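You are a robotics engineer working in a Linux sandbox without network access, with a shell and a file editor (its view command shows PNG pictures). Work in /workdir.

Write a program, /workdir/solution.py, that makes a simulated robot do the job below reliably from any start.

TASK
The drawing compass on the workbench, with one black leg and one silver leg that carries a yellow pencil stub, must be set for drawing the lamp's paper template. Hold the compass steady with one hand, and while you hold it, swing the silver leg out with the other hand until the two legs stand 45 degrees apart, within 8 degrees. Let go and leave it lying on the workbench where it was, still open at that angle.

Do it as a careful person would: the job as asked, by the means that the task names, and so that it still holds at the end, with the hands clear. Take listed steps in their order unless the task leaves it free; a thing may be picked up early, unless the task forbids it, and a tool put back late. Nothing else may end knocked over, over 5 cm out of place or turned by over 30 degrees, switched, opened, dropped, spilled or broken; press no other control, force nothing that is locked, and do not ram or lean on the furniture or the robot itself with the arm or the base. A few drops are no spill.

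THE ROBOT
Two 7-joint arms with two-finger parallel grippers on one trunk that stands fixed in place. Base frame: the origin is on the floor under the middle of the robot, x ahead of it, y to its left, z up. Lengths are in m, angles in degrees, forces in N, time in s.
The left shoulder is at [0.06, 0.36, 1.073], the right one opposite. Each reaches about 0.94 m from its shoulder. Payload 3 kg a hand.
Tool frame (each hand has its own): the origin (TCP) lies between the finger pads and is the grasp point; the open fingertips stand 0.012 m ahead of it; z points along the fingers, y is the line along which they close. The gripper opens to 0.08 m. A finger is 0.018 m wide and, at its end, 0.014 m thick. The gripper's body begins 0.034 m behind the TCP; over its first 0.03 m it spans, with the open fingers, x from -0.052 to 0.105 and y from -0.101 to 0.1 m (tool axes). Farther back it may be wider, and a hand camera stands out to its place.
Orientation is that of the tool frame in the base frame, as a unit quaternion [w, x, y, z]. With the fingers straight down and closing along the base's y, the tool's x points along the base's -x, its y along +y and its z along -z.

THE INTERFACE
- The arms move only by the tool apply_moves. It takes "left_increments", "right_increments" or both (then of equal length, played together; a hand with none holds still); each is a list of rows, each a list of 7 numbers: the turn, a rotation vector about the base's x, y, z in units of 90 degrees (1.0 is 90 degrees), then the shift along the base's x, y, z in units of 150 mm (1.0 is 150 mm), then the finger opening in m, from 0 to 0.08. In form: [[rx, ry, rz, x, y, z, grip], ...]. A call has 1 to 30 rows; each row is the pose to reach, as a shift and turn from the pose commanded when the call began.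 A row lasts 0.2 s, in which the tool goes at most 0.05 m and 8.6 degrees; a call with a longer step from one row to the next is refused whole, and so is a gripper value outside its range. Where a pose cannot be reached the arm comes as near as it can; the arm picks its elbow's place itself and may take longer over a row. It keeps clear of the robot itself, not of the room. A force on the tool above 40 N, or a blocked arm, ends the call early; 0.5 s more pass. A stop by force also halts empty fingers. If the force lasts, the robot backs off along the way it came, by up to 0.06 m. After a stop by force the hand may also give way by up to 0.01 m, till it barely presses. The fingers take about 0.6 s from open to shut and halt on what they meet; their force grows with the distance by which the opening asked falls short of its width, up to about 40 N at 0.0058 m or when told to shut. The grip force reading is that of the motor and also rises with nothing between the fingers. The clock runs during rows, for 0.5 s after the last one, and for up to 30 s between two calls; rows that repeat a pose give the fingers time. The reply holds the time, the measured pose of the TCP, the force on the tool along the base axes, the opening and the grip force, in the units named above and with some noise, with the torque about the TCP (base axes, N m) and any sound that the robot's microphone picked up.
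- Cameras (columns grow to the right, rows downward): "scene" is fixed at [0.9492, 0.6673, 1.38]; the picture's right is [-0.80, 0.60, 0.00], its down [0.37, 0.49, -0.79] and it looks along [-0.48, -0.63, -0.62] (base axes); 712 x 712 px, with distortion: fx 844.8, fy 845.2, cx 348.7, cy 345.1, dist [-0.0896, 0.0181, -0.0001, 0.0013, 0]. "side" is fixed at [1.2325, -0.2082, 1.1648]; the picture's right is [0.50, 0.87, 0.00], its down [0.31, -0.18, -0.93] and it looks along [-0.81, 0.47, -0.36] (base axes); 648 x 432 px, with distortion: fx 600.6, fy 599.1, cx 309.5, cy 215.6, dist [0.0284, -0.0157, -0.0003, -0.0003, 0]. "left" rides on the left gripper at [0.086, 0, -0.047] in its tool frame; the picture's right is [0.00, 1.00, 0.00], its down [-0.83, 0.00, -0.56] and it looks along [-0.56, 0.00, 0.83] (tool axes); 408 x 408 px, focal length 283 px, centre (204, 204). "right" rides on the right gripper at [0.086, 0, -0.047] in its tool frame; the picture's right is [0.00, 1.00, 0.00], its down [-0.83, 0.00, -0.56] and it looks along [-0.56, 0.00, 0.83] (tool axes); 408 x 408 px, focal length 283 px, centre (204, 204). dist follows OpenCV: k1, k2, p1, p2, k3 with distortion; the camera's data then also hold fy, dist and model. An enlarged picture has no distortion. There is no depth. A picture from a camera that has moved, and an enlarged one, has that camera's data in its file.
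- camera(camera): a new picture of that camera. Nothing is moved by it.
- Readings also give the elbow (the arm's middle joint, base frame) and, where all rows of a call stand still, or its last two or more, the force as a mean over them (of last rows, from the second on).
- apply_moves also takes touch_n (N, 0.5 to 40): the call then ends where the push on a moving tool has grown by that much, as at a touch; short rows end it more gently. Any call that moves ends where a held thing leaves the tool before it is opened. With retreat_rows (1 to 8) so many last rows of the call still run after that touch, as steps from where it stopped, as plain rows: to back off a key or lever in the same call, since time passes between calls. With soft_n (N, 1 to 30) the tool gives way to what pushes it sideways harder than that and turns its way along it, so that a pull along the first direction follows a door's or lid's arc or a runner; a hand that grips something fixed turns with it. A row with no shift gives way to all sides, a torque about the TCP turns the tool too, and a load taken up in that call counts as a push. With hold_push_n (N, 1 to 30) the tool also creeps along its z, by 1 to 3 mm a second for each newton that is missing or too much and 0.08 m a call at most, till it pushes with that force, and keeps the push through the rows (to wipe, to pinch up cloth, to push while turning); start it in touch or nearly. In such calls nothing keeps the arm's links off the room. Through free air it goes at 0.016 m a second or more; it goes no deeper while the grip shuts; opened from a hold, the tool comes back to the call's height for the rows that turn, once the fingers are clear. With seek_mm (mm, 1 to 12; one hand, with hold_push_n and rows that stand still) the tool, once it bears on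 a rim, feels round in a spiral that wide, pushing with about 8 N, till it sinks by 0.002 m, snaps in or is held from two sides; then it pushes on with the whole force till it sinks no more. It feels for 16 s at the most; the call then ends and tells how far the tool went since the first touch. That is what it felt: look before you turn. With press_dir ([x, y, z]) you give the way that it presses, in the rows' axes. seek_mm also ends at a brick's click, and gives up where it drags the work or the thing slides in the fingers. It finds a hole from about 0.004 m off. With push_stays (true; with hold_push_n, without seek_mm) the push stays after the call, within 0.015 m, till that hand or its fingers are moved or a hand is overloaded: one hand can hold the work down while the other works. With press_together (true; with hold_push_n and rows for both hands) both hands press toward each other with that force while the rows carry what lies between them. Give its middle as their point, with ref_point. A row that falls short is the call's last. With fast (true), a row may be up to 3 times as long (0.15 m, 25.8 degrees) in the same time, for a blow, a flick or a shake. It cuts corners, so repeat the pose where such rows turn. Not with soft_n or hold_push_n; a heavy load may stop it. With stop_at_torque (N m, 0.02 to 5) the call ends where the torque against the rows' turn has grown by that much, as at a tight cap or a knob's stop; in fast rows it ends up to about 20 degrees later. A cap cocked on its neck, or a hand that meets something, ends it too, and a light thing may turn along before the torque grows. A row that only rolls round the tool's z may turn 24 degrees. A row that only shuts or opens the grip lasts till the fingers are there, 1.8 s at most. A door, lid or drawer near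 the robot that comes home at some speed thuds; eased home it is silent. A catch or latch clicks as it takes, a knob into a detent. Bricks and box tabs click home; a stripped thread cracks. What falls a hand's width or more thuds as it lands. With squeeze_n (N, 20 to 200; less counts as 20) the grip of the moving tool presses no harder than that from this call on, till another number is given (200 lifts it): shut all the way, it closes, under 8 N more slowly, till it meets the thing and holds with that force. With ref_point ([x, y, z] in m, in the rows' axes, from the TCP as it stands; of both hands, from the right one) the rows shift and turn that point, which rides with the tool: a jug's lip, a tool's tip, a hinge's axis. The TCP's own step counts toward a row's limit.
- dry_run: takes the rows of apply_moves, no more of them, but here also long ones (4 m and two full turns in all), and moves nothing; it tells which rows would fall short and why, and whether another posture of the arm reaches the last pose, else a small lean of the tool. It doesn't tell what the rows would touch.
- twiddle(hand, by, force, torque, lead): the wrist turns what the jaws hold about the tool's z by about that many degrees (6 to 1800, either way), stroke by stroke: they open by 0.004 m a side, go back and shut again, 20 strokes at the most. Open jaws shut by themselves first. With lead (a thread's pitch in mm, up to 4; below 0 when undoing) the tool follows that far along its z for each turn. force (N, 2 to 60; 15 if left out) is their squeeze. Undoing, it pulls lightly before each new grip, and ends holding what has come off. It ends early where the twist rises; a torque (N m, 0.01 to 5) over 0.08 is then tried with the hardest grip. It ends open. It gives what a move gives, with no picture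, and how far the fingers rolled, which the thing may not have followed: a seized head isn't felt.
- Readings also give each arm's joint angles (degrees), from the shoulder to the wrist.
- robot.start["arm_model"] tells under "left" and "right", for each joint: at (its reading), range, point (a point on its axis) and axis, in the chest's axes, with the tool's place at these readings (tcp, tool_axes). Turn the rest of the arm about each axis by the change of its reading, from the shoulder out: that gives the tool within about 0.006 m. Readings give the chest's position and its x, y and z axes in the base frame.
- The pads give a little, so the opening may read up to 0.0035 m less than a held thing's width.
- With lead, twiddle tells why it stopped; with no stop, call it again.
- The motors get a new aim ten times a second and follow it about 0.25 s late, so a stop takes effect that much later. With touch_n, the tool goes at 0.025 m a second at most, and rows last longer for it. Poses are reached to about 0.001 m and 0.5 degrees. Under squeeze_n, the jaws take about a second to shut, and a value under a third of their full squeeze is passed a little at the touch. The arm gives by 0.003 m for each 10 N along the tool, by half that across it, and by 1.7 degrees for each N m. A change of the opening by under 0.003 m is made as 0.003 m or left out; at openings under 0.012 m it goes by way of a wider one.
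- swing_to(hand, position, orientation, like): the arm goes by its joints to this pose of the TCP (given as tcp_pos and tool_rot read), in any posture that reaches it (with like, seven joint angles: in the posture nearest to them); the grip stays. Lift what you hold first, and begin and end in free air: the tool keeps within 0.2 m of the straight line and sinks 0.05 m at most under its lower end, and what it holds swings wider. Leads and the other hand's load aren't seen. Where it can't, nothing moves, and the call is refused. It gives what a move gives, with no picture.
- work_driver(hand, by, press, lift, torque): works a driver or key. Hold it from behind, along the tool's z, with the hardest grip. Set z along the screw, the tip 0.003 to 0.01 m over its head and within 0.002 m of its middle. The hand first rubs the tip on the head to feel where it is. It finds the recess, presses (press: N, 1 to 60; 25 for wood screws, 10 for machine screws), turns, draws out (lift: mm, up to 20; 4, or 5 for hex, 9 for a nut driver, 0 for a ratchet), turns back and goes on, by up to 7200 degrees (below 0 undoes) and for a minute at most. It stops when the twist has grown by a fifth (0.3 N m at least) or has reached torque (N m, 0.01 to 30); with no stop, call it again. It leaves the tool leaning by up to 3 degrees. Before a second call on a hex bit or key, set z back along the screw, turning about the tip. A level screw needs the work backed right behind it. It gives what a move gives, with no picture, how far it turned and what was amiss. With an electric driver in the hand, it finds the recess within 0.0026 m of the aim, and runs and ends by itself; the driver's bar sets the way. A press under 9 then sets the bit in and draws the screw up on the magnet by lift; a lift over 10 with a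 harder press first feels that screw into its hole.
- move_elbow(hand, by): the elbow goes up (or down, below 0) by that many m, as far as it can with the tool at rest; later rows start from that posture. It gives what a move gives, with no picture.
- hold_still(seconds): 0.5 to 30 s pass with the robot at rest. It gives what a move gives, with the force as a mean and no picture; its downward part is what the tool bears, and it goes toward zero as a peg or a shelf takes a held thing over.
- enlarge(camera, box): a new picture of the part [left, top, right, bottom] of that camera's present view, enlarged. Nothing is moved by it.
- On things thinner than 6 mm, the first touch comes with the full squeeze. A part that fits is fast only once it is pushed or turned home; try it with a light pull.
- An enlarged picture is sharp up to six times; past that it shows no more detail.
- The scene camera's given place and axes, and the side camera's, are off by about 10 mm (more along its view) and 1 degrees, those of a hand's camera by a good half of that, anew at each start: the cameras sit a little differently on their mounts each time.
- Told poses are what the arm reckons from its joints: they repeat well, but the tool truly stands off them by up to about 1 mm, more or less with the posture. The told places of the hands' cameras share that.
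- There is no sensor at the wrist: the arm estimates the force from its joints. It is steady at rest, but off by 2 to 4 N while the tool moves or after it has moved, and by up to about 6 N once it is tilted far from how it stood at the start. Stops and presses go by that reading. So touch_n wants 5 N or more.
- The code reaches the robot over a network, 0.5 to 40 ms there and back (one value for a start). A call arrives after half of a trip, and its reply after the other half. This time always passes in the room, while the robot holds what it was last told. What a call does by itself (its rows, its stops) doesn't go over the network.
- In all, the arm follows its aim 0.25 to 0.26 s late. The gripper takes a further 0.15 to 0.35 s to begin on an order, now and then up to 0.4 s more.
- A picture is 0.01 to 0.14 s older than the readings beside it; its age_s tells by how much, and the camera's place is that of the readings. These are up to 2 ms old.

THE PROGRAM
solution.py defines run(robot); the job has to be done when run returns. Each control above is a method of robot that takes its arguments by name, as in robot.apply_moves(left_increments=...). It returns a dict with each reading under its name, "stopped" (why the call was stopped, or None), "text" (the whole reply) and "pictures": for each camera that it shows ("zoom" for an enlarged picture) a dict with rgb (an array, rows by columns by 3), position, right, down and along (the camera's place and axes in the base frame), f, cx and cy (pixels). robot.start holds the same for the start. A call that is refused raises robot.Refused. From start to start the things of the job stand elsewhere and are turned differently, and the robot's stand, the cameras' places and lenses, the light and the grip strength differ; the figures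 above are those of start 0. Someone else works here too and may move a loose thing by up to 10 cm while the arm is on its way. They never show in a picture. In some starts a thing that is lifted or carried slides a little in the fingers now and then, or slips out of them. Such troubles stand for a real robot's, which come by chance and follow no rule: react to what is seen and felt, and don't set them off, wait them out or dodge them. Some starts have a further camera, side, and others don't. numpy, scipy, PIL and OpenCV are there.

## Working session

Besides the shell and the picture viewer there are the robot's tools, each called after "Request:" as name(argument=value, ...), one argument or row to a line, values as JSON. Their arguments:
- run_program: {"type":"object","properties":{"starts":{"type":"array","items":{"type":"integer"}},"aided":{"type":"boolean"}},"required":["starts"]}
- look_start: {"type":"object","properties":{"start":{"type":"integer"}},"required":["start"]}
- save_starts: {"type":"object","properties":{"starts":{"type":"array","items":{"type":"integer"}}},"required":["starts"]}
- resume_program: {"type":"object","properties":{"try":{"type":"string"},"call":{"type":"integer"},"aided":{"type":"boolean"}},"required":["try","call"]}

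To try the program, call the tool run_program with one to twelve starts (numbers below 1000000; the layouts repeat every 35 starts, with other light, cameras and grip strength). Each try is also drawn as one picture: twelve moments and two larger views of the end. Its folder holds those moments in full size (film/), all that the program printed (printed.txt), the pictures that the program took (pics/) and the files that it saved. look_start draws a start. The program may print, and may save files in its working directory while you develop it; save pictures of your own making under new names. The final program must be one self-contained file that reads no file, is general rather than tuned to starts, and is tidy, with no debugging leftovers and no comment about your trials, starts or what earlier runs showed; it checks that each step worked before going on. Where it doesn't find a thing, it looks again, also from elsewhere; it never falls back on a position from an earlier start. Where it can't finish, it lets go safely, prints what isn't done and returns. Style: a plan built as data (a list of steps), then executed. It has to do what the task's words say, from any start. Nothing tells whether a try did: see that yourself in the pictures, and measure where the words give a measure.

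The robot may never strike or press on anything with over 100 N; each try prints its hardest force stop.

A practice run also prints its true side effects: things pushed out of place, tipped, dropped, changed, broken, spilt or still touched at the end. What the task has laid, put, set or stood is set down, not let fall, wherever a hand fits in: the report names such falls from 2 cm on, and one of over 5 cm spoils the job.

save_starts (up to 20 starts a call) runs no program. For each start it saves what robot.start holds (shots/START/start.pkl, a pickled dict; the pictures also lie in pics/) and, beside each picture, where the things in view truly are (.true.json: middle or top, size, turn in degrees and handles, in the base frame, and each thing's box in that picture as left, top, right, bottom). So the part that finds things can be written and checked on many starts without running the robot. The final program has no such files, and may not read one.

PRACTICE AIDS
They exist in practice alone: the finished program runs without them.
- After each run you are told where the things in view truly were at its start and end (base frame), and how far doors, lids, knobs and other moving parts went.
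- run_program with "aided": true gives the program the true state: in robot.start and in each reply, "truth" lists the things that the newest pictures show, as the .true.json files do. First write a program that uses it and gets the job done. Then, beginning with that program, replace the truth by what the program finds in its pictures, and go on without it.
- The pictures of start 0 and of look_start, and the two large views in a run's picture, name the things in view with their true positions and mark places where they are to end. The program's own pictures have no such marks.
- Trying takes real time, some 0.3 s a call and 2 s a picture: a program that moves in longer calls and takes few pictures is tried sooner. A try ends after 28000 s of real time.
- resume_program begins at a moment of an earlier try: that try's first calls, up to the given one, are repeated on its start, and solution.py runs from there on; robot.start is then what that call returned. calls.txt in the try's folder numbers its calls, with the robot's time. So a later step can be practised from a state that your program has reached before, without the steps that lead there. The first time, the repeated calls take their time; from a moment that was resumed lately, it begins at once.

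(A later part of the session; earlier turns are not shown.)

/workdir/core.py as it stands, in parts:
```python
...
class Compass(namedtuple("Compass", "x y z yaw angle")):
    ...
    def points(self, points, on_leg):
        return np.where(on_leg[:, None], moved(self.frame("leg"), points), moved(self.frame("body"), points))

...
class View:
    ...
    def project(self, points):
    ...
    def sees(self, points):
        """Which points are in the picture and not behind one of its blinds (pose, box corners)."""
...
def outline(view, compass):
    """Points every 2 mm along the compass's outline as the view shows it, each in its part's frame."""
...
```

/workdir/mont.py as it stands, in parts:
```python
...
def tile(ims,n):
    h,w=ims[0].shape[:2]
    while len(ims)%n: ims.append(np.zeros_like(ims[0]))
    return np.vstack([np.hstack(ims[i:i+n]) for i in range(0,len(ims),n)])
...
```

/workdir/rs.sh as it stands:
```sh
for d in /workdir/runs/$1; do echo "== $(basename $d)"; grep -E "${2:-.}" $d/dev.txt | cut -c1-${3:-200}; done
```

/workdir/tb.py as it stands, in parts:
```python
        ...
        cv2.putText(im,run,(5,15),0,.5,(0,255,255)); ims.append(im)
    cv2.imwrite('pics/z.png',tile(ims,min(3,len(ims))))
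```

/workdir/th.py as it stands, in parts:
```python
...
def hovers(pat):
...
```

Request:
run_program(
  starts=[3,38,73,4,5,8],
  aided=true,
)

```text
start 3: the program ran to its end; ended at 191 s after 81 calls; force stops 0; side effects: none; picture: runs/014_start3/film.png
truly, at the start (base frame, m): drawing compass middle [0.855, -0.02, 0.786], turned -103.0 degrees; compass leg middle [0.828, -0.029, 0.784], turned to 12.0 degrees (shut 0.0, open 75.0)
truly, at the end (base frame, m): drawing compass middle [0.878, -0.022, 0.786], turned -101.0 degrees; compass leg middle [0.824, 0.0, 0.784], turned to 46.6 degrees (shut 0.0, open 75.0)
truly, parts that move: compass leg turns from 0 (shut) to 75 (open) degrees: 12 at the start, 12 to 46.6 on the way, 46.6 at the end
Done: the compass lies in its place, open at 46 degrees.
cpu 49

start 38: the program ran to its end; ended at 326 s after 143 calls; force stops 0; side effects: none; picture: runs/014_start38/film.png
truly, at the start (base frame, m): drawing compass middle [0.855, -0.02, 0.786], turned -103.0 degrees; compass leg middle [0.828, -0.029, 0.784], turned to 12.0 degrees (shut 0.0, open 75.0)
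truly, at the end (base frame, m): drawing compass middle [0.871, -0.026, 0.786], turned -100.0 degrees; compass leg middle [0.817, -0.006, 0.783], turned to 46.3 degrees (shut 0.0, open 75.0)
truly, parts that move: compass leg turns from 0 (shut) to 75 (open) degrees: 12 at the start, 12 to 46.3 on the way, 46.3 at the end
Setback: something is under the left hand's fingers.
Done: the compass lies in its place, open at 46 degrees.
cpu 74

start 73: the program ran to its end; ended at 851 s after 477 calls; force stops 0; side effects: compass on the floor; compass was pushed out of place; compass was dropped, not set down; picture: runs/014_start73/film.png
truly, at the start (base frame, m): drawing compass middle [0.855, -0.02, 0.786], turned -103.0 degrees; compass leg middle [0.828, -0.029, 0.784], turned to 12.0 degrees (shut 0.0, open 75.0)
truly, at the end (base frame, m): drawing compass middle [0.813, 0.279, 0.006], turned 101.0 degrees; compass leg middle [0.848, 0.294, 0.006], turned to 24.3 degrees (shut 0.0, open 75.0)
truly, parts that move: compass leg turns from 0 (shut) to 75 (open) degrees: 12 at the start, 12 to 27.1 on the way, 24.3 at the end
Setback: the right hand didn't arrive (stopped in row 1 (right hand): the held thing left the tool; the commanded pose is now the measured one).
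   TEXT ['heard: thud']
Setback: the compass is nowhere to be seen.
Setback: the hands can't get at the compass where it lies.
Setback: the compass is nowhere to be seen.
Setback: the compass is nowhere to be seen.
Setback: the compass isn't where it should be.
Setback: the compass isn't where it should be.
Not done: the compass isn't seen lying in its place, open at 45 degrees.
cpu 248

start 4: the program ran to its end; ended at 162 s after 77 calls; force stops 0; side effects: none; picture: runs/014_start4/film.png
truly, at the start (base frame, m): drawing compass middle [0.858, 0.051, 0.786], turned -84.0 degrees; compass leg middle [0.836, 0.033, 0.786], turned to 12.0 degrees (shut 0.0, open 75.0)
truly, at the end (base frame, m): drawing compass middle [0.861, 0.051, 0.786], turned -83.0 degrees; compass leg middle [0.803, 0.054, 0.786], turned to 45.8 degrees (shut 0.0, open 75.0)
truly, parts that move: compass leg turns from 0 (shut) to 75 (open) degrees: 12 at the start, 12 to 45.8 on the way, 45.8 at the end
Done: the compass lies in its place, open at 46 degrees.
cpu 33

start 5: the program ran to its end; ended at 109 s after 54 calls; force stops 0; side effects: none; picture: runs/014_start5/film.png
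truly, at the start (base frame, m): drawing compass middle [0.678, 0.147, 0.786], turned -52.0 degrees; compass leg middle [0.668, 0.121, 0.786], turned to 12.0 degrees (shut 0.0, open 75.0)
truly, at the end (base frame, m): drawing compass middle [0.69, 0.149, 0.786], turned -51.0 degrees; compass leg middle [0.637, 0.122, 0.786], turned to 48.2 degrees (shut 0.0, open 75.0)
truly, parts that move: compass leg turns from 0 (shut) to 75 (open) degrees: 12 at the start, 11.8 to 48.3 on the way, 48.2 at the end
Done: the compass lies in its place, open at 48 degrees.
cpu 27

start 8: the program ran to its end; ended at 169 s after 77 calls; force stops 0; side effects: none; picture: runs/014_start8/film.png
truly, at the start (base frame, m): drawing compass middle [0.82, -0.017, 0.786], turned 99.0 degrees; compass leg middle [0.842, 0.001, 0.786], turned to 12.0 degrees (shut 0.0, open 75.0); pencil middle [0.861, -0.535, 0.784], turned 4.0 degrees
truly, at the end (base frame, m): drawing compass middle [0.816, -0.019, 0.786], turned 90.0 degrees; compass leg middle [0.872, -0.028, 0.786], turned to 44.8 degrees (shut 0.0, open 75.0)
truly, parts that move: compass leg turns from 0 (shut) to 75 (open) degrees: 12 at the start, 11.7 to 44.8 on the way, 44.8 at the end
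Done: the compass lies in its place, open at 45 degrees.
cpu 33
```

```bash
cd /workdir && sh rs.sh '014_start73' . 210 | head -60; sh rs.sh '014_start38' . 210; sh rs.sh '014_start3' . 210;  sh rs.sh '014_start5' . 210
```

```text
== 014_start73
    fit 1 score 0.85 guess [-2.3, 2.6, 0.3, -0.1, 0.1] -> [-1.3, 2.0, 2.3, -0.3, 0.2]
survey (0.856 -0.019 257 12) err [-1.3, 2.0, 2.3, -0.3, 0.2] edge 0.832 0.0 inside 0.015 things 7990 t 30.4
plan [('catch', 'r:leg:out19'), ('carry', 'r:leg:out19', '(0.916 -0.099 247 12)'), ('leave', 'right')]
    fit 1 score 0.77 guess [-1.3, 2.0, 2.3, -0.3, 0.2] -> [-1.5, 1.0, -0.2, -0.4, -0.5]
    feel 0.6
    shut 0.0056
  catch r:leg:out19 t=47.0 w=0.0799,0.0056 g=0.1,44.4 Mz=-0.01,0.1 true=(0.854 -0.020 -103 12) err=[-1.5, 1.0, -0.2, -0.4, -0.5]
    lead 11.5 t=48.1 w=0.0799,0.0056 g=0.1,44.3 Mz=-0.02,0.01 true=(0.855 -0.020 -103 12) err=[-1.3, 0.1, 9.8, -0.4, -0.5]
  slide r:leg:out19 (0.916 -0.099 247 12) t=53.0 w=0.0799,0.0056 g=0.0,44.1 Mz=-0.05,-0.03 true=(0.916 -0.101 -113 12) err=[-2.1, -0.1, 9.8, -0.3, -0.5]
  carry r:leg:out19 (0.916 -0.099 247 12) t=54.8 w=0.0799,0.0056 g=0.1,43.7 Mz=-0.05,0.13 true=(0.916 -0.100 -113 12) err=[-1.2, 0.3, -0.2, -0.3, -0.5]
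  leave right t=64.0 w=0.0799,0.0237 g=0.1,0.1 Mz=-0.02,0.04 true=(0.917 -0.101 -112 12) err=[-1.2, 0.3, -0.2, -1.3, -0.5]
    fit 1 score 0.95 guess [-2.1, 1.6, 0.3, -0.5, -0.4] -> [-0.9, 1.4, 1.7, -0.5, 0.1]
survey (0.918 -0.100 247 12) err [-0.9, 1.4, 1.7, -0.5, 0.1] edge 0.834 0.0 inside 0.077 things 7599 t 87.7
plan [('take', 'r:leg:out19'), ('slide', 'r:leg:out19', '(0.838 -0.000 277 12)'), ('take', 'l:body:out14'), ('swing', 'r:leg:out19'), ('leave', 'left'), ('slide', 'r:leg:out19', '(0.880 -0.019 257 45)'), ('leav
    fit 1 score 0.88 guess [-0.9, 1.4, 1.7, -0.5, 0.1] -> [2.3, -1.6, 1.7, -0.4, -0.6]
    feel -1.2
    fit 1 score 0.88 guess [2.3, -1.6, 0.5, -0.4, -0.6] -> [-0.0, -1.0, 0.5, -0.5, -0.5]
    shut 0.0057
  take r:leg:out19 t=113.4 w=0.0799,0.0057 g=0.1,43.6 Mz=0.13,0.1 true=(0.916 -0.100 -112 12) err=[0.5, 0.3, 0.5, -0.5, -0.5]
  slide r:leg:out19 (0.838 -0.000 277 12) t=121.0 w=0.0799,0.0057 g=0.1,43.8 Mz=0.15,0.1 true=(0.838 0.001 -83 12) err=[1.1, -0.9, 0.5, 0.5, -0.5]
    fit 1 score 0.59 guess [0.1, -0.8, 0.5, 0.5, -0.5] -> [-0.4, 0.6, 0.5, 2.1, 0.3]
    feel -0.3
    shut 0.0055
  take l:body:out14 t=137.3 w=0.0055,0.0057 g=44.7,45.0 Mz=0.04,0.08 true=(0.838 -0.001 -82 12) err=[-1.2, 1.8, 0.5, 1.1, 0.3]
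    lead 24.3 t=139.4 w=0.0056,0.006 g=43.9,44.2 Mz=-0.36,0.88 true=(0.837 0.002 -84 19) err=[0.8, 8.6, 0.5, 3.1, 5.7]
    lead 32.3 t=141.5 w=0.0055,0.009 g=44.2,42.9 Mz=-0.48,0.75 true=(0.837 -0.000 -83 26) err=[0.2, 9.9, 0.5, 2.1, 6.0]
   stopped: stopped in row 1 (right hand): the held thing left the tool; the commanded pose is now the measured one
Setback: the right hand didn't arrive (stopped in row 1 (right hand): the held thing left the tool; the commanded pose is now the measured one).
retreat [('leave', 'right'), ('leave', 'left')]
  leave right t=151.7 w=0.0053,0.015 g=43.9,0.2 Mz=0.09,0.03 true=(0.839 -0.002 -81 27) err=[-1.2, 10.1, 0.5, 0.1, 6.6]
   TEXT ['heard: thud']
  leave left t=161.0 w=0.0153,0.015 g=0.0,0.1 Mz=0.15,0.13 true=(0.812 0.279 101 24) err=[-176.5, 15.1, 0.5, 178.1, 9.4]
    fit 1 score 0.39 guess [-333.8, 73.0, -13.9, 39.6, 30.7] -> [-328.6, 73.1, -9.7, 36.6, 27.6]
Setback: the compass is nowhere to be seen.
retreat []
    fit 1 score 0.51 guess [-404.8, 87.9, -13.0, 39.9, 31.1] -> [-411.7, 83.3, -19.6, 32.6, 22.5]
    fit 1 score 0.38 guess [-331.1, 74.6, -11.3, 39.6, 30.6] -> [-329.2, 73.8, -9.8, 36.1, 27.1]
survey (0.783 -0.155 134 47) err [-411.7, 83.3, -19.6, 32.6, 22.5] edge 0.732 0.23 inside 0.083 things 10632 t 376.6
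Setback: the hands can't get at the compass where it lies.
retreat []
    fit 1 score 0.38 guess [-328.2, 75.0, -9.6, 39.6, 30.5] -> [-326.4, 74.7, -7.6, 36.0, 27.0]
Setback: the compass is nowhere to be seen.
retreat []
    fit 1 score 0.37 guess [-331.5, 74.0, -12.1, 39.5, 30.5] -> [-329.1, 73.3, -10.7, 36.6, 27.7]
Setback: the compass is nowhere to be seen.
retreat []
    fit 1 score 0.39 guess [-330.8, 73.5, -11.5, 36.6, 27.0] -> [-328.3, 72.9, -10.2, 29.1, 19.9]
    fit 1 score 0.56 guess [-84.4, 25.2, -15.4, -11.8, -19.8] -> [-80.8, 26.4, -10.4, -11.9, -21.4]
survey (0.812 0.195 89 3) err [-80.8, 26.4, -10.4, -11.9, -21.4] edge 0.769 0.0 inside 0.049 things 8832 t 687.7
plan [('take', 'l:leg:out19'), ('slide', 'l:leg:out19', '(0.732 -0.025 139 3)'), ('take', 'r:body:out8'), ('swing', 'l:leg:out19'), ('leave', 'right'), ('slide', 'l:leg:out19', '(0.856 -0.019 257 45)'), ('leave
    fit 1 score 0.03 guess [-80.8, 26.4, -10.4, -11.9, -21.4] -> [-88.2, 31.1, -10.4, -5.2, -19.6]
Setback: the compass isn't where it should be.
retreat [('leave', 'left')]
  leave left t=709.6 w=0.0244,0.0799 g=0.0,0.1 Mz=0.14,0.13 true=(0.812 0.279 101 24) err=[-80.8, 26.4, -10.4, -11.9, -21.4]
    fit 1 score 0.38 guess [-331.5, 73.8, -11.8, 39.3, 30.0] -> [-315.0, 78.1, 2.6, 33.2, 24.0]
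    fit 1 score 0.55 guess [-85.2, 24.5, -16.1, -11.9, -19.8] -> [-81.5, 24.4, -11.8, -11.9, -21.3]
survey (0.814 0.195 89 3) err [-81.5, 24.4, -11.8, -11.9, -21.3] edge 0.77 0.0 inside 0.05 things 8741 t 828.3
plan [('take', 'l:leg:out19'), ('slide', 'l:leg:out19', '(0.714 -0.045 149 3)'), ('take', 'r:body:out8'), ('swing', 'l:leg:out19'), ('leave', 'right'), ('slide', 'l:leg:out19', '(0.856 -0.019 257 45)'), ('leave
    fit 1 score 0.06 guess [-81.5, 24.4, -11.8, -11.9, -21.3] -> [-94.6, 18.6, -11.8, 2.9, -20.1]
== 014_start38
    fit 1 score 0.87 guess [-2.4, -1.3, -5.9, 0.5, 0.3] -> [2.6, -5.2, 2.2, 0.4, -0.1]
survey (0.849 -0.022 257 12) err [2.6, -5.2, 2.2, 0.4, -0.1] edge 0.829 0.0 inside 0.011 things 7956 t 31.0
plan [('catch', 'r:leg:out19'), ('carry', 'r:leg:out19', '(0.909 -0.082 247 12)'), ('leave', 'right')]
    fit 1 score 0.57 guess [2.6, -5.2, 2.2, 0.4, -0.1] -> [2.8, -4.4, -1.2, 1.3, -0.9]
    feel -2.0
    shut 0.0056
  catch r:leg:out19 t=48.0 w=0.08,0.0056 g=0.0,40.0 Mz=0.2,-0.02 true=(0.853 -0.019 -101 12) err=[4.0, -1.2, -1.2, -0.7, -0.9]
    lead 11.1 t=49.1 w=0.08,0.0056 g=0.0,40.1 Mz=0.21,0.0 true=(0.853 -0.019 -101 12) err=[4.0, -1.2, 8.8, -0.7, -0.9]
  slide r:leg:out19 (0.909 -0.082 247 12) t=53.4 w=0.08,0.0056 g=0.0,40.0 Mz=0.23,-0.05 true=(0.913 -0.079 -112 12) err=[4.0, -1.7, 8.8, -0.6, -0.9]
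  carry r:leg:out19 (0.909 -0.082 247 12) t=55.1 w=0.08,0.0056 g=0.1,39.7 Mz=0.25,-0.04 true=(0.913 -0.079 -112 12) err=[4.0, -1.7, -1.2, -0.6, -0.9]
  leave right t=64.0 w=0.08,0.0236 g=0.1,0.0 Mz=0.21,-0.14 true=(0.913 -0.078 -111 12) err=[4.5, -0.5, -1.2, -1.6, -0.9]
    fit 1 score 0.91 guess [-3.6, -1.6, -8.2, 1.0, 0.0] -> [0.3, -4.1, -2.5, 0.6, 0.1]
survey (0.909 -0.077 250 12) err [0.3, -4.1, -2.5, 0.6, 0.1] edge 0.831 0.0 inside 0.071 things 8785 t 86.1
plan [('take', 'r:leg:out19'), ('slide', 'r:leg:out19', '(0.829 0.023 270 12)'), ('take', 'l:body:out14'), ('swing', 'r:leg:out19'), ('leave', 'left'), ('slide', 'r:leg:out19', '(0.873 -0.022 257 45)'), ('leave
    fit 1 score 0.71 guess [0.3, -4.1, -2.5, 0.6, 0.1] -> [1.6, -3.8, -2.5, 1.1, -0.4]
    feel 1.4
    fit 1 score 0.64 guess [1.6, -3.8, -1.1, 1.1, -0.4] -> [3.8, -4.2, -1.1, 0.7, -0.8]
    shut 0.0058
  take r:leg:out19 t=112.8 w=0.08,0.0058 g=0.1,40.9 Mz=0.12,-0.13 true=(0.910 -0.075 -110 12) err=[5.5, -0.4, -1.1, -0.3, -0.8]
  slide r:leg:out19 (0.829 0.023 270 12) t=119.3 w=0.08,0.0058 g=0.1,40.4 Mz=0.1,-0.06 true=(0.831 0.028 -89 12) err=[4.6, -0.6, -1.1, -1.4, -0.8]
    fit 1 score 0.4 guess [4.6, -0.6, -1.1, -1.4, -0.8] -> [9.6, -5.6, -1.1, -2.5, -4.1]
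Setback: something is under the left hand's fingers.
retreat [('leave', 'left'), ('carry', 'r:leg:out19', '(0.868 -0.012 254 8)'), ('leave', 'right')]
  leave left t=144.9 w=0.0148,0.0058 g=0.0,39.7 Mz=0.14,0.02 true=(0.831 0.029 -89 12) err=[10.6, -5.6, -1.1, -2.5, -4.1]
    lead 7.9 t=146.0 w=0.0148,0.0058 g=0.0,39.6 Mz=0.1,0.08 true=(0.831 0.028 -89 12) err=[9.6, -5.6, 8.9, -2.5, -4.1]
  slide r:leg:out19 (0.868 -0.012 254 8) t=149.7 w=0.0148,0.0058 g=0.0,40.4 Mz=0.07,-0.06 true=(0.878 -0.005 -105 12) err=[9.6, -5.8, 8.9, -1.5, -4.1]
  carry r:leg:out19 (0.868 -0.012 254 8) t=151.4 w=0.0148,0.0058 g=0.1,39.6 Mz=0.07,0.0 true=(0.878 -0.005 -105 12) err=[9.6, -5.8, -1.1, -1.5, -4.1]
  leave right t=160.9 w=0.0148,0.0157 g=0.0,0.1 Mz=0.07,-0.12 true=(0.878 -0.005 -105 12) err=[9.6, -5.8, -1.1, -1.5, -4.1]
    fit 1 score 0.93 guess [-4.9, -0.2, -10.8, 1.3, -0.0] -> [0.9, -4.6, -2.3, 1.1, 0.1]
survey (0.874 -0.005 256 12) err [0.9, -4.6, -2.3, 1.1, 0.1] edge 0.832 0.0 inside 0.033 things 6990 t 177.3
plan [('catch', 'r:leg:out19'), ('carry', 'r:leg:out19', '(0.914 -0.085 246 12)'), ('leave', 'right')]
    fit 1 score 0.69 guess [0.9, -4.6, -2.3, 1.1, 0.1] -> [0.9, -4.3, -3.6, 1.7, -0.2]
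    feel 2.7
    shut 0.0058
  catch r:leg:out19 t=194.1 w=0.0148,0.0058 g=0.1,39.9 Mz=0.19,-0.04 true=(0.877 -0.004 -104 12) err=[1.3, -2.1, -3.6, 0.7, -0.2]
    lead 11.8 t=195.2 w=0.0148,0.0058 g=0.0,39.7 Mz=0.21,-0.03 true=(0.876 -0.004 -104 12) err=[1.1, -1.2, 6.4, 0.7, -0.2]
  slide r:leg:out19 (0.914 -0.085 246 12) t=199.7 w=0.0148,0.0058 g=0.1,40.3 Mz=0.22,-0.11 true=(0.915 -0.083 -114 12) err=[2.0, -0.4, 6.4, 0.1, -0.2]
  carry r:leg:out19 (0.914 -0.085 246 12) t=201.4 w=0.0148,0.0058 g=0.2,39.9 Mz=0.21,-0.06 true=(0.915 -0.083 -114 12) err=[2.0, -0.4, -3.6, 0.1, -0.2]
  leave right t=210.7 w=0.0148,0.0238 g=0.1,0.0 Mz=0.2,-0.1 true=(0.915 -0.083 -114 12) err=[2.0, -0.4, -3.6, 0.1, -0.2]
    fit 1 score 0.91 guess [0.6, -4.2, -4.2, 0.7, -0.2] -> [1.3, -4.2, -2.7, 0.6, 0.1]
survey (0.911 -0.083 247 12) err [1.3, -4.2, -2.7, 0.6, 0.1] edge 0.829 0.0 inside 0.075 things 9040 t 226.5
plan [('take', 'r:leg:out19'), ('slide', 'r:leg:out19', '(0.831 -0.023 277 12)'), ('take', 'l:body:out19'), ('swing', 'r:leg:out19'), ('leave', 'left'), ('slide', 'r:leg:out19', '(0.873 -0.022 257 45)'), ('leav
    fit 1 score 0.64 guess [1.3, -4.2, -2.7, 0.6, 0.1] -> [2.2, -3.8, -2.7, 1.1, -0.3]
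    feel 1.7
    fit 1 score 0.67 guess [2.2, -3.8, -1.0, 1.1, -0.3] -> [5.1, -4.0, -1.0, 0.3, -1.0]
    shut 0.0056
  take r:leg:out19 t=252.3 w=0.0148,0.0056 g=0.0,40.0 Mz=0.29,-0.03 true=(0.913 -0.081 -113 12) err=[5.7, -0.5, -1.0, -0.7, -1.0]
  slide r:leg:out19 (0.831 -0.023 277 12) t=258.4 w=0.0148,0.0056 g=0.1,39.6 Mz=0.29,-0.05 true=(0.832 -0.017 -83 12) err=[5.5, -1.4, -1.0, -0.4, -1.0]
    fit 1 score 0.33 guess [5.5, -1.4, -1.0, -0.4, -1.0] -> [-6.2, -1.8, -1.0, 0.9, 1.6]
    feel 1.4
    shut 0.0053
  take l:body:out19 t=274.6 w=0.0053,0.0056 g=40.0,39.3 Mz=0.25,0.08 true=(0.831 -0.017 -82 12) err=[-6.0, 0.2, -1.0, -0.1, 1.6]
    lead 25.6 t=276.8 w=0.0054,0.006 g=39.7,40.0 Mz=-0.02,0.51 true=(0.828 -0.015 -84 18) err=[-4.4, 9.1, -1.0, 1.9, 7.7]
    lead 33.6 t=278.9 w=0.0054,0.0059 g=40.4,40.4 Mz=-0.1,0.41 true=(0.828 -0.015 -84 26) err=[-3.2, 9.0, -1.0, 1.9, 7.5]
    lead 41.6 t=281.0 w=0.0054,0.0058 g=39.6,39.3 Mz=-0.08,0.45 true=(0.828 -0.015 -84 35) err=[-2.1, 8.9, -1.0, 1.9, 6.6]
    lead 49.6 t=283.1 w=0.0054,0.0058 g=39.9,40.5 Mz=-0.01,0.54 true=(0.829 -0.015 -84 43) err=[-1.1, 7.5, -1.0, 1.9, 6.8]
    lead 52.4 t=285.2 w=0.0054,0.0058 g=39.6,39.9 Mz=-0.06,0.35 true=(0.829 -0.015 -84 46) err=[-0.7, 7.4, -1.0, 1.9, 6.1]
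    lead 45.0 t=287.3 w=0.0053,0.0056 g=40.2,39.7 Mz=0.41,-0.26 true=(0.832 -0.018 -81 46) err=[-7.0, 0.5, -1.0, -1.1, -1.3]
  leave left t=296.8 w=0.0154,0.0056 g=0.0,40.2 Mz=0.04,-0.05 true=(0.831 -0.017 -80 46) err=[-5.6, 2.4, -1.0, -2.1, -1.3]
  slide r:leg:out19 (0.873 -0.022 257 45) t=300.5 w=0.0154,0.0056 g=0.0,39.7 Mz=0.13,0.01 true=(0.872 -0.027 -100 46) err=[-5.2, 2.5, -1.0, -2.6, -1.3]
  leave right t=309.7 w=0.0154,0.0156 g=0.1,0.2 Mz=0.09,-0.13 true=(0.872 -0.027 -100 46) err=[-5.2, 2.5, -1.0, -2.6, -1.3]
    fit 1 score 0.84 guess [-1.1, -4.3, -4.4, 0.2, 0.8] -> [2.1, -6.6, 2.0, -0.1, -0.6]
survey (0.865 -0.028 260 46) err [2.1, -6.6, 2.0, -0.1, -0.6] edge 0.828 0.0 inside 0.015 things 7616 t 326.0
plan []
Done: the compass lies in its place, open at 46 degrees.
cpu 74
== 014_start3
    fit 1 score 0.83 guess [0.9, 1.9, -4.1, -0.0, 0.4] -> [3.1, -0.6, 1.5, -0.2, 0.2]
survey (0.853 -0.023 257 12) err [3.1, -0.6, 1.5, -0.2, 0.2] edge 0.831 0.0 inside 0.013 things 7600 t 30.5
plan [('catch', 'r:leg:out19'), ('carry', 'r:leg:out19', '(0.913 -0.083 247 12)'), ('leave', 'right')]
    fit 1 score 0.65 guess [3.1, -0.6, 1.5, -0.2, 0.2] -> [3.2, -0.0, 0.3, 0.2, -0.7]
    feel -0.9
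    shut 0.0055
  catch r:leg:out19 t=47.9 w=0.08,0.0055 g=0.1,39.4 Mz=-0.03,0.06 true=(0.855 -0.020 -102 12) err=[3.2, -0.1, 0.3, -0.8, -0.7]
    lead 11.3 t=49.0 w=0.08,0.0055 g=0.1,39.0 Mz=-0.02,-0.02 true=(0.855 -0.020 -102 12) err=[3.2, -0.1, 10.3, -0.8, -0.7]
  slide r:leg:out19 (0.913 -0.083 247 12) t=53.4 w=0.08,0.0055 g=0.1,39.5 Mz=-0.01,-0.13 true=(0.915 -0.079 -113 12) err=[4.1, -0.2, 10.3, -0.2, -0.7]
  carry r:leg:out19 (0.913 -0.083 247 12) t=55.1 w=0.08,0.0055 g=0.0,38.9 Mz=0.0,-0.03 true=(0.914 -0.079 -113 12) err=[3.7, 0.7, 0.3, -0.2, -0.7]
  leave right t=64.4 w=0.08,0.0237 g=0.0,0.0 Mz=0.07,-0.07 true=(0.915 -0.079 -113 12) err=[4.1, -0.2, 0.3, -0.2, -0.7]
    fit 1 score 0.94 guess [0.3, 1.3, -5.4, 0.7, -0.1] -> [2.8, -0.5, -1.2, 0.5, 0.2]
survey (0.914 -0.082 247 12) err [2.8, -0.5, -1.2, 0.5, 0.2] edge 0.831 0.0 inside 0.075 things 8463 t 86.7
plan [('take', 'r:leg:out19'), ('slide', 'r:leg:out19', '(0.834 0.058 267 12)'), ('take', 'l:body:out14'), ('swing', 'r:leg:out19'), ('leave', 'left'), ('slide', 'r:leg:out19', '(0.877 -0.023 257 45)'), ('leave
    fit 1 score 0.82 guess [2.8, -0.5, -1.2, 0.5, 0.2] -> [1.5, 0.1, -1.2, 0.6, -0.0]
    feel 1.5
    fit 1 score 0.76 guess [1.5, 0.1, 0.3, 0.6, -0.0] -> [3.7, -0.7, 0.3, 0.5, -0.5]
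    shut 0.0057
  take r:leg:out19 t=113.4 w=0.08,0.0057 g=0.0,38.8 Mz=0.01,-0.08 true=(0.916 -0.080 -112 12) err=[3.7, -0.7, 0.3, -0.5, -0.5]
  slide r:leg:out19 (0.834 0.058 267 12) t=121.6 w=0.08,0.0057 g=0.1,39.0 Mz=0.11,0.11 true=(0.834 0.062 -92 12) err=[3.5, 0.1, 0.3, -0.5, -0.5]
    fit 1 score 0.48 guess [3.5, 0.1, 0.3, -0.5, -0.5] -> [1.3, -0.6, 0.3, -0.2, -0.0]
    feel 0.1
    shut 0.0053
  take l:body:out14 t=138.1 w=0.0053,0.0057 g=38.7,39.0 Mz=0.13,0.15 true=(0.834 0.061 -92 12) err=[0.3, -0.6, 0.3, -0.2, -0.0]
    lead 24.0 t=140.3 w=0.0055,0.0062 g=38.5,39.4 Mz=-0.45,0.64 true=(0.831 0.064 -95 16) err=[2.5, 8.8, 0.3, 2.8, 8.1]
    lead 32.0 t=142.5 w=0.0055,0.006 g=38.8,39.4 Mz=-0.53,0.55 true=(0.831 0.064 -95 24) err=[3.6, 8.9, 0.3, 2.8, 7.6]
    lead 40.0 t=144.6 w=0.0055,0.006 g=38.6,39.4 Mz=-0.39,0.6 true=(0.831 0.064 -95 33) err=[4.8, 8.8, 0.3, 2.8, 7.3]
    lead 48.0 t=146.8 w=0.0055,0.006 g=38.5,38.8 Mz=-0.42,0.67 true=(0.832 0.064 -95 41) err=[6.0, 7.5, 0.3, 2.8, 6.8]
    lead 52.9 t=148.9 w=0.0055,0.0057 g=39.5,39.6 Mz=-0.37,0.41 true=(0.832 0.063 -95 47) err=[5.6, 7.1, 0.3, 2.8, 6.3]
    lead 45.0 t=151.1 w=0.0053,0.0055 g=38.6,38.8 Mz=0.22,-0.1 true=(0.835 0.060 -91 47) err=[-0.7, -0.7, 0.3, -1.2, -1.6]
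  leave left t=160.5 w=0.0244,0.0055 g=0.0,38.9 Mz=0.01,-0.05 true=(0.834 0.062 -91 47) err=[1.3, 0.4, 0.3, -1.2, -1.6]
  slide r:leg:out19 (0.877 -0.023 257 45) t=165.4 w=0.0244,0.0055 g=0.0,38.8 Mz=-0.1,0.04 true=(0.878 -0.023 -101 47) err=[0.7, 0.9, 0.3, -2.2, -1.6]
  leave right t=174.5 w=0.0244,0.0156 g=0.1,0.1 Mz=0.01,0.05 true=(0.878 -0.023 -101 47) err=[0.7, 0.9, 0.3, -2.2, -1.6]
    fit 1 score 0.95 guess [1.3, 0.3, -3.1, -0.1, 0.6] -> [3.6, -2.2, 2.3, -0.4, -0.4]
survey (0.875 -0.026 259 46) err [3.6, -2.2, 2.3, -0.4, -0.4] edge 0.831 0.0 inside 0.023 things 8283 t 191.3
plan []
Done: the compass lies in its place, open at 46 degrees.
cpu 49
== 014_start5
    fit 1 score 0.75 guess [3.4, 3.5, -3.4, 0.1, 0.1] -> [1.7, 1.4, 1.3, 2.0, 1.9]
survey (0.681 0.148 310 14) err [1.7, 1.4, 1.3, 2.0, 1.9] edge 0.635 0.0 inside 0.033 things 7742 t 30.2
plan [('take', 'l:body:out14'), ('take', 'r:leg:out19'), ('swing', 'r:leg:out19'), ('leave', 'right'), ('slide', 'l:body:out14', '(0.689 0.148 310 45)'), ('leave', 'left')]
    fit 1 score 0.46 guess [1.7, 1.4, 1.3, 2.0, 1.9] -> [-0.6, 0.2, 1.3, 1.2, 0.8]
    feel -0.7
    fit 1 score 0.44 guess [-0.6, 0.2, 0.6, 1.2, 0.8] -> [0.2, 0.2, 0.6, 1.2, 0.6]
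    shut 0.0051
  take l:body:out14 t=45.2 w=0.0051,0.08 g=31.2,0.0 Mz=-0.02,-0.02 true=(0.679 0.147 -51 12) err=[-1.2, 0.1, 0.6, 0.2, 0.6]
    fit 1 score 0.88 guess [-1.2, 0.1, 0.6, 0.2, 0.6] -> [0.9, -2.3, 0.6, 0.8, -0.4]
    feel -0.4
    shut 0.0058
  take r:leg:out19 t=63.1 w=0.0051,0.0058 g=31.5,30.2 Mz=0.01,-0.16 true=(0.679 0.147 -51 12) err=[0.9, -2.3, 0.6, 0.8, -0.2]
    lead 23.6 t=65.3 w=0.0058,0.0061 g=30.9,30.6 Mz=-0.71,0.53 true=(0.676 0.145 -55 16) err=[0.5, 6.7, 0.6, 4.8, 8.1]
    lead 33.6 t=67.8 w=0.0058,0.0067 g=30.6,31.0 Mz=-0.53,0.54 true=(0.676 0.147 -55 24) err=[3.3, 9.8, 0.6, 4.8, 9.5]
    lead 41.6 t=70.2 w=0.0058,0.0067 g=30.8,30.4 Mz=-0.59,0.57 true=(0.677 0.147 -54 33) err=[4.6, 8.8, 0.6, 3.8, 9.0]
    lead 49.6 t=72.4 w=0.0058,0.0064 g=30.7,31.4 Mz=-0.6,0.52 true=(0.677 0.147 -54 41) err=[6.3, 8.4, 0.6, 3.8, 8.8]
    lead 57.0 t=74.5 w=0.0058,0.0064 g=31.6,31.5 Mz=-0.58,0.54 true=(0.677 0.147 -54 48) err=[7.8, 7.8, 0.6, 3.8, 8.7]
    lead 45.0 t=76.7 w=0.0051,0.0058 g=30.6,31.3 Mz=0.52,-0.4 true=(0.682 0.147 -49 48) err=[-0.5, -2.5, 0.6, -1.2, -3.3]
  leave right t=86.3 w=0.0051,0.015 g=30.9,0.1 Mz=-0.02,-0.04 true=(0.679 0.147 -51 48) err=[0.9, -2.3, 0.6, 0.8, -3.2]
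  slide l:body:out14 (0.689 0.148 310 45) t=87.5 w=0.0051,0.015 g=31.3,0.0 Mz=-0.03,0.0 true=(0.689 0.150 -51 48) err=[1.4, -2.2, 0.6, 1.0, -3.2]
  leave left t=95.3 w=0.024,0.015 g=0.1,0.1 Mz=-0.05,-0.06 true=(0.690 0.149 -51 48) err=[0.0, -2.4, 0.6, 1.0, -3.2]
    fit 1 score 0.85 guess [2.6, 3.1, -4.5, 0.5, 0.5] -> [0.9, 1.1, 0.3, 0.5, 0.1]
survey (0.692 0.149 309 48) err [0.9, 1.1, 0.3, 0.5, 0.1] edge 0.635 0.0 inside 0.025 things 7946 t 108.8
plan []
Done: the compass lies in its place, open at 48 degrees.
cpu 27
```

```bash
cd /workdir && cat mont.py; cat > tv.py <<'EOF'
import sys
from core import *
from th import hovers,err
from mont import tile
ims=[]
for pat in sys.argv[1:]:
  for d in hovers(pat):
    if d['score']>float(__import__('os').environ.get('MAXS',1)): continue
    im=cv2.resize(d['pic']['rgb'][...,::-1],None,fx=1.5,fy=1.5); v=d['view']
    for c,col in ((d['got'],(0,0,255)),(d['truth']._replace(z=0.7803),(0,255,0))):
        L=outline(v,c); P=c.points(L.points,L.on_leg)
        for u in (v.project(P)[v.sees(P)]+.5)*1.5-.5: cv2.circle(im,(int(round(u[0])),int(round(u[1]))),0,col,-1)
    cv2.putText(im,f"{d['run']} {d['hand']} {d['part']} {d['score']:.2f} {np.round(d['error'],1)}",(5,15),0,.5,(0,255,255)); ims.append(im)
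cv2.imwrite('pics/z.png',tile(ims,min(3,len(ims))))
EOF
MAXS=0.6 python tv.py '014_start38' '014_start3' '014_start5' '014_start73'
```

```text
import pickle,json,glob,numpy as np,os,cv2
def tile(ims,n):
    h,w=ims[0].shape[:2]
    while len(ims)%n: ims.append(np.zeros_like(ims[0]))
    return np.vstack([np.hstack(ims[i:i+n]) for i in range(0,len(ims),n)])
if __name__=='__main__':
    ims=[]
    for s in range(35):
        d=pickle.load(open(f'shots/{s}/start.pkl','rb'))
        im=cv2.resize(np.ascontiguousarray(d['pictures']['scene']['rgb'][...,::-1]),(280,280),interpolation=cv2.INTER_AREA)
        cv2.putText(im,str(s),(5,20),0,0.7,(0,0,255),2)
        ims.append(im)
        p=d['pictures']
        print(s,p['scene']['position'],p['scene']['rgb'].shape,p['scene']['f'],p['left']['rgb'].shape,p['left']['f'],p['side']['position'])
    cv2.imwrite('pics/m_scene.png',tile(ims,7))
```

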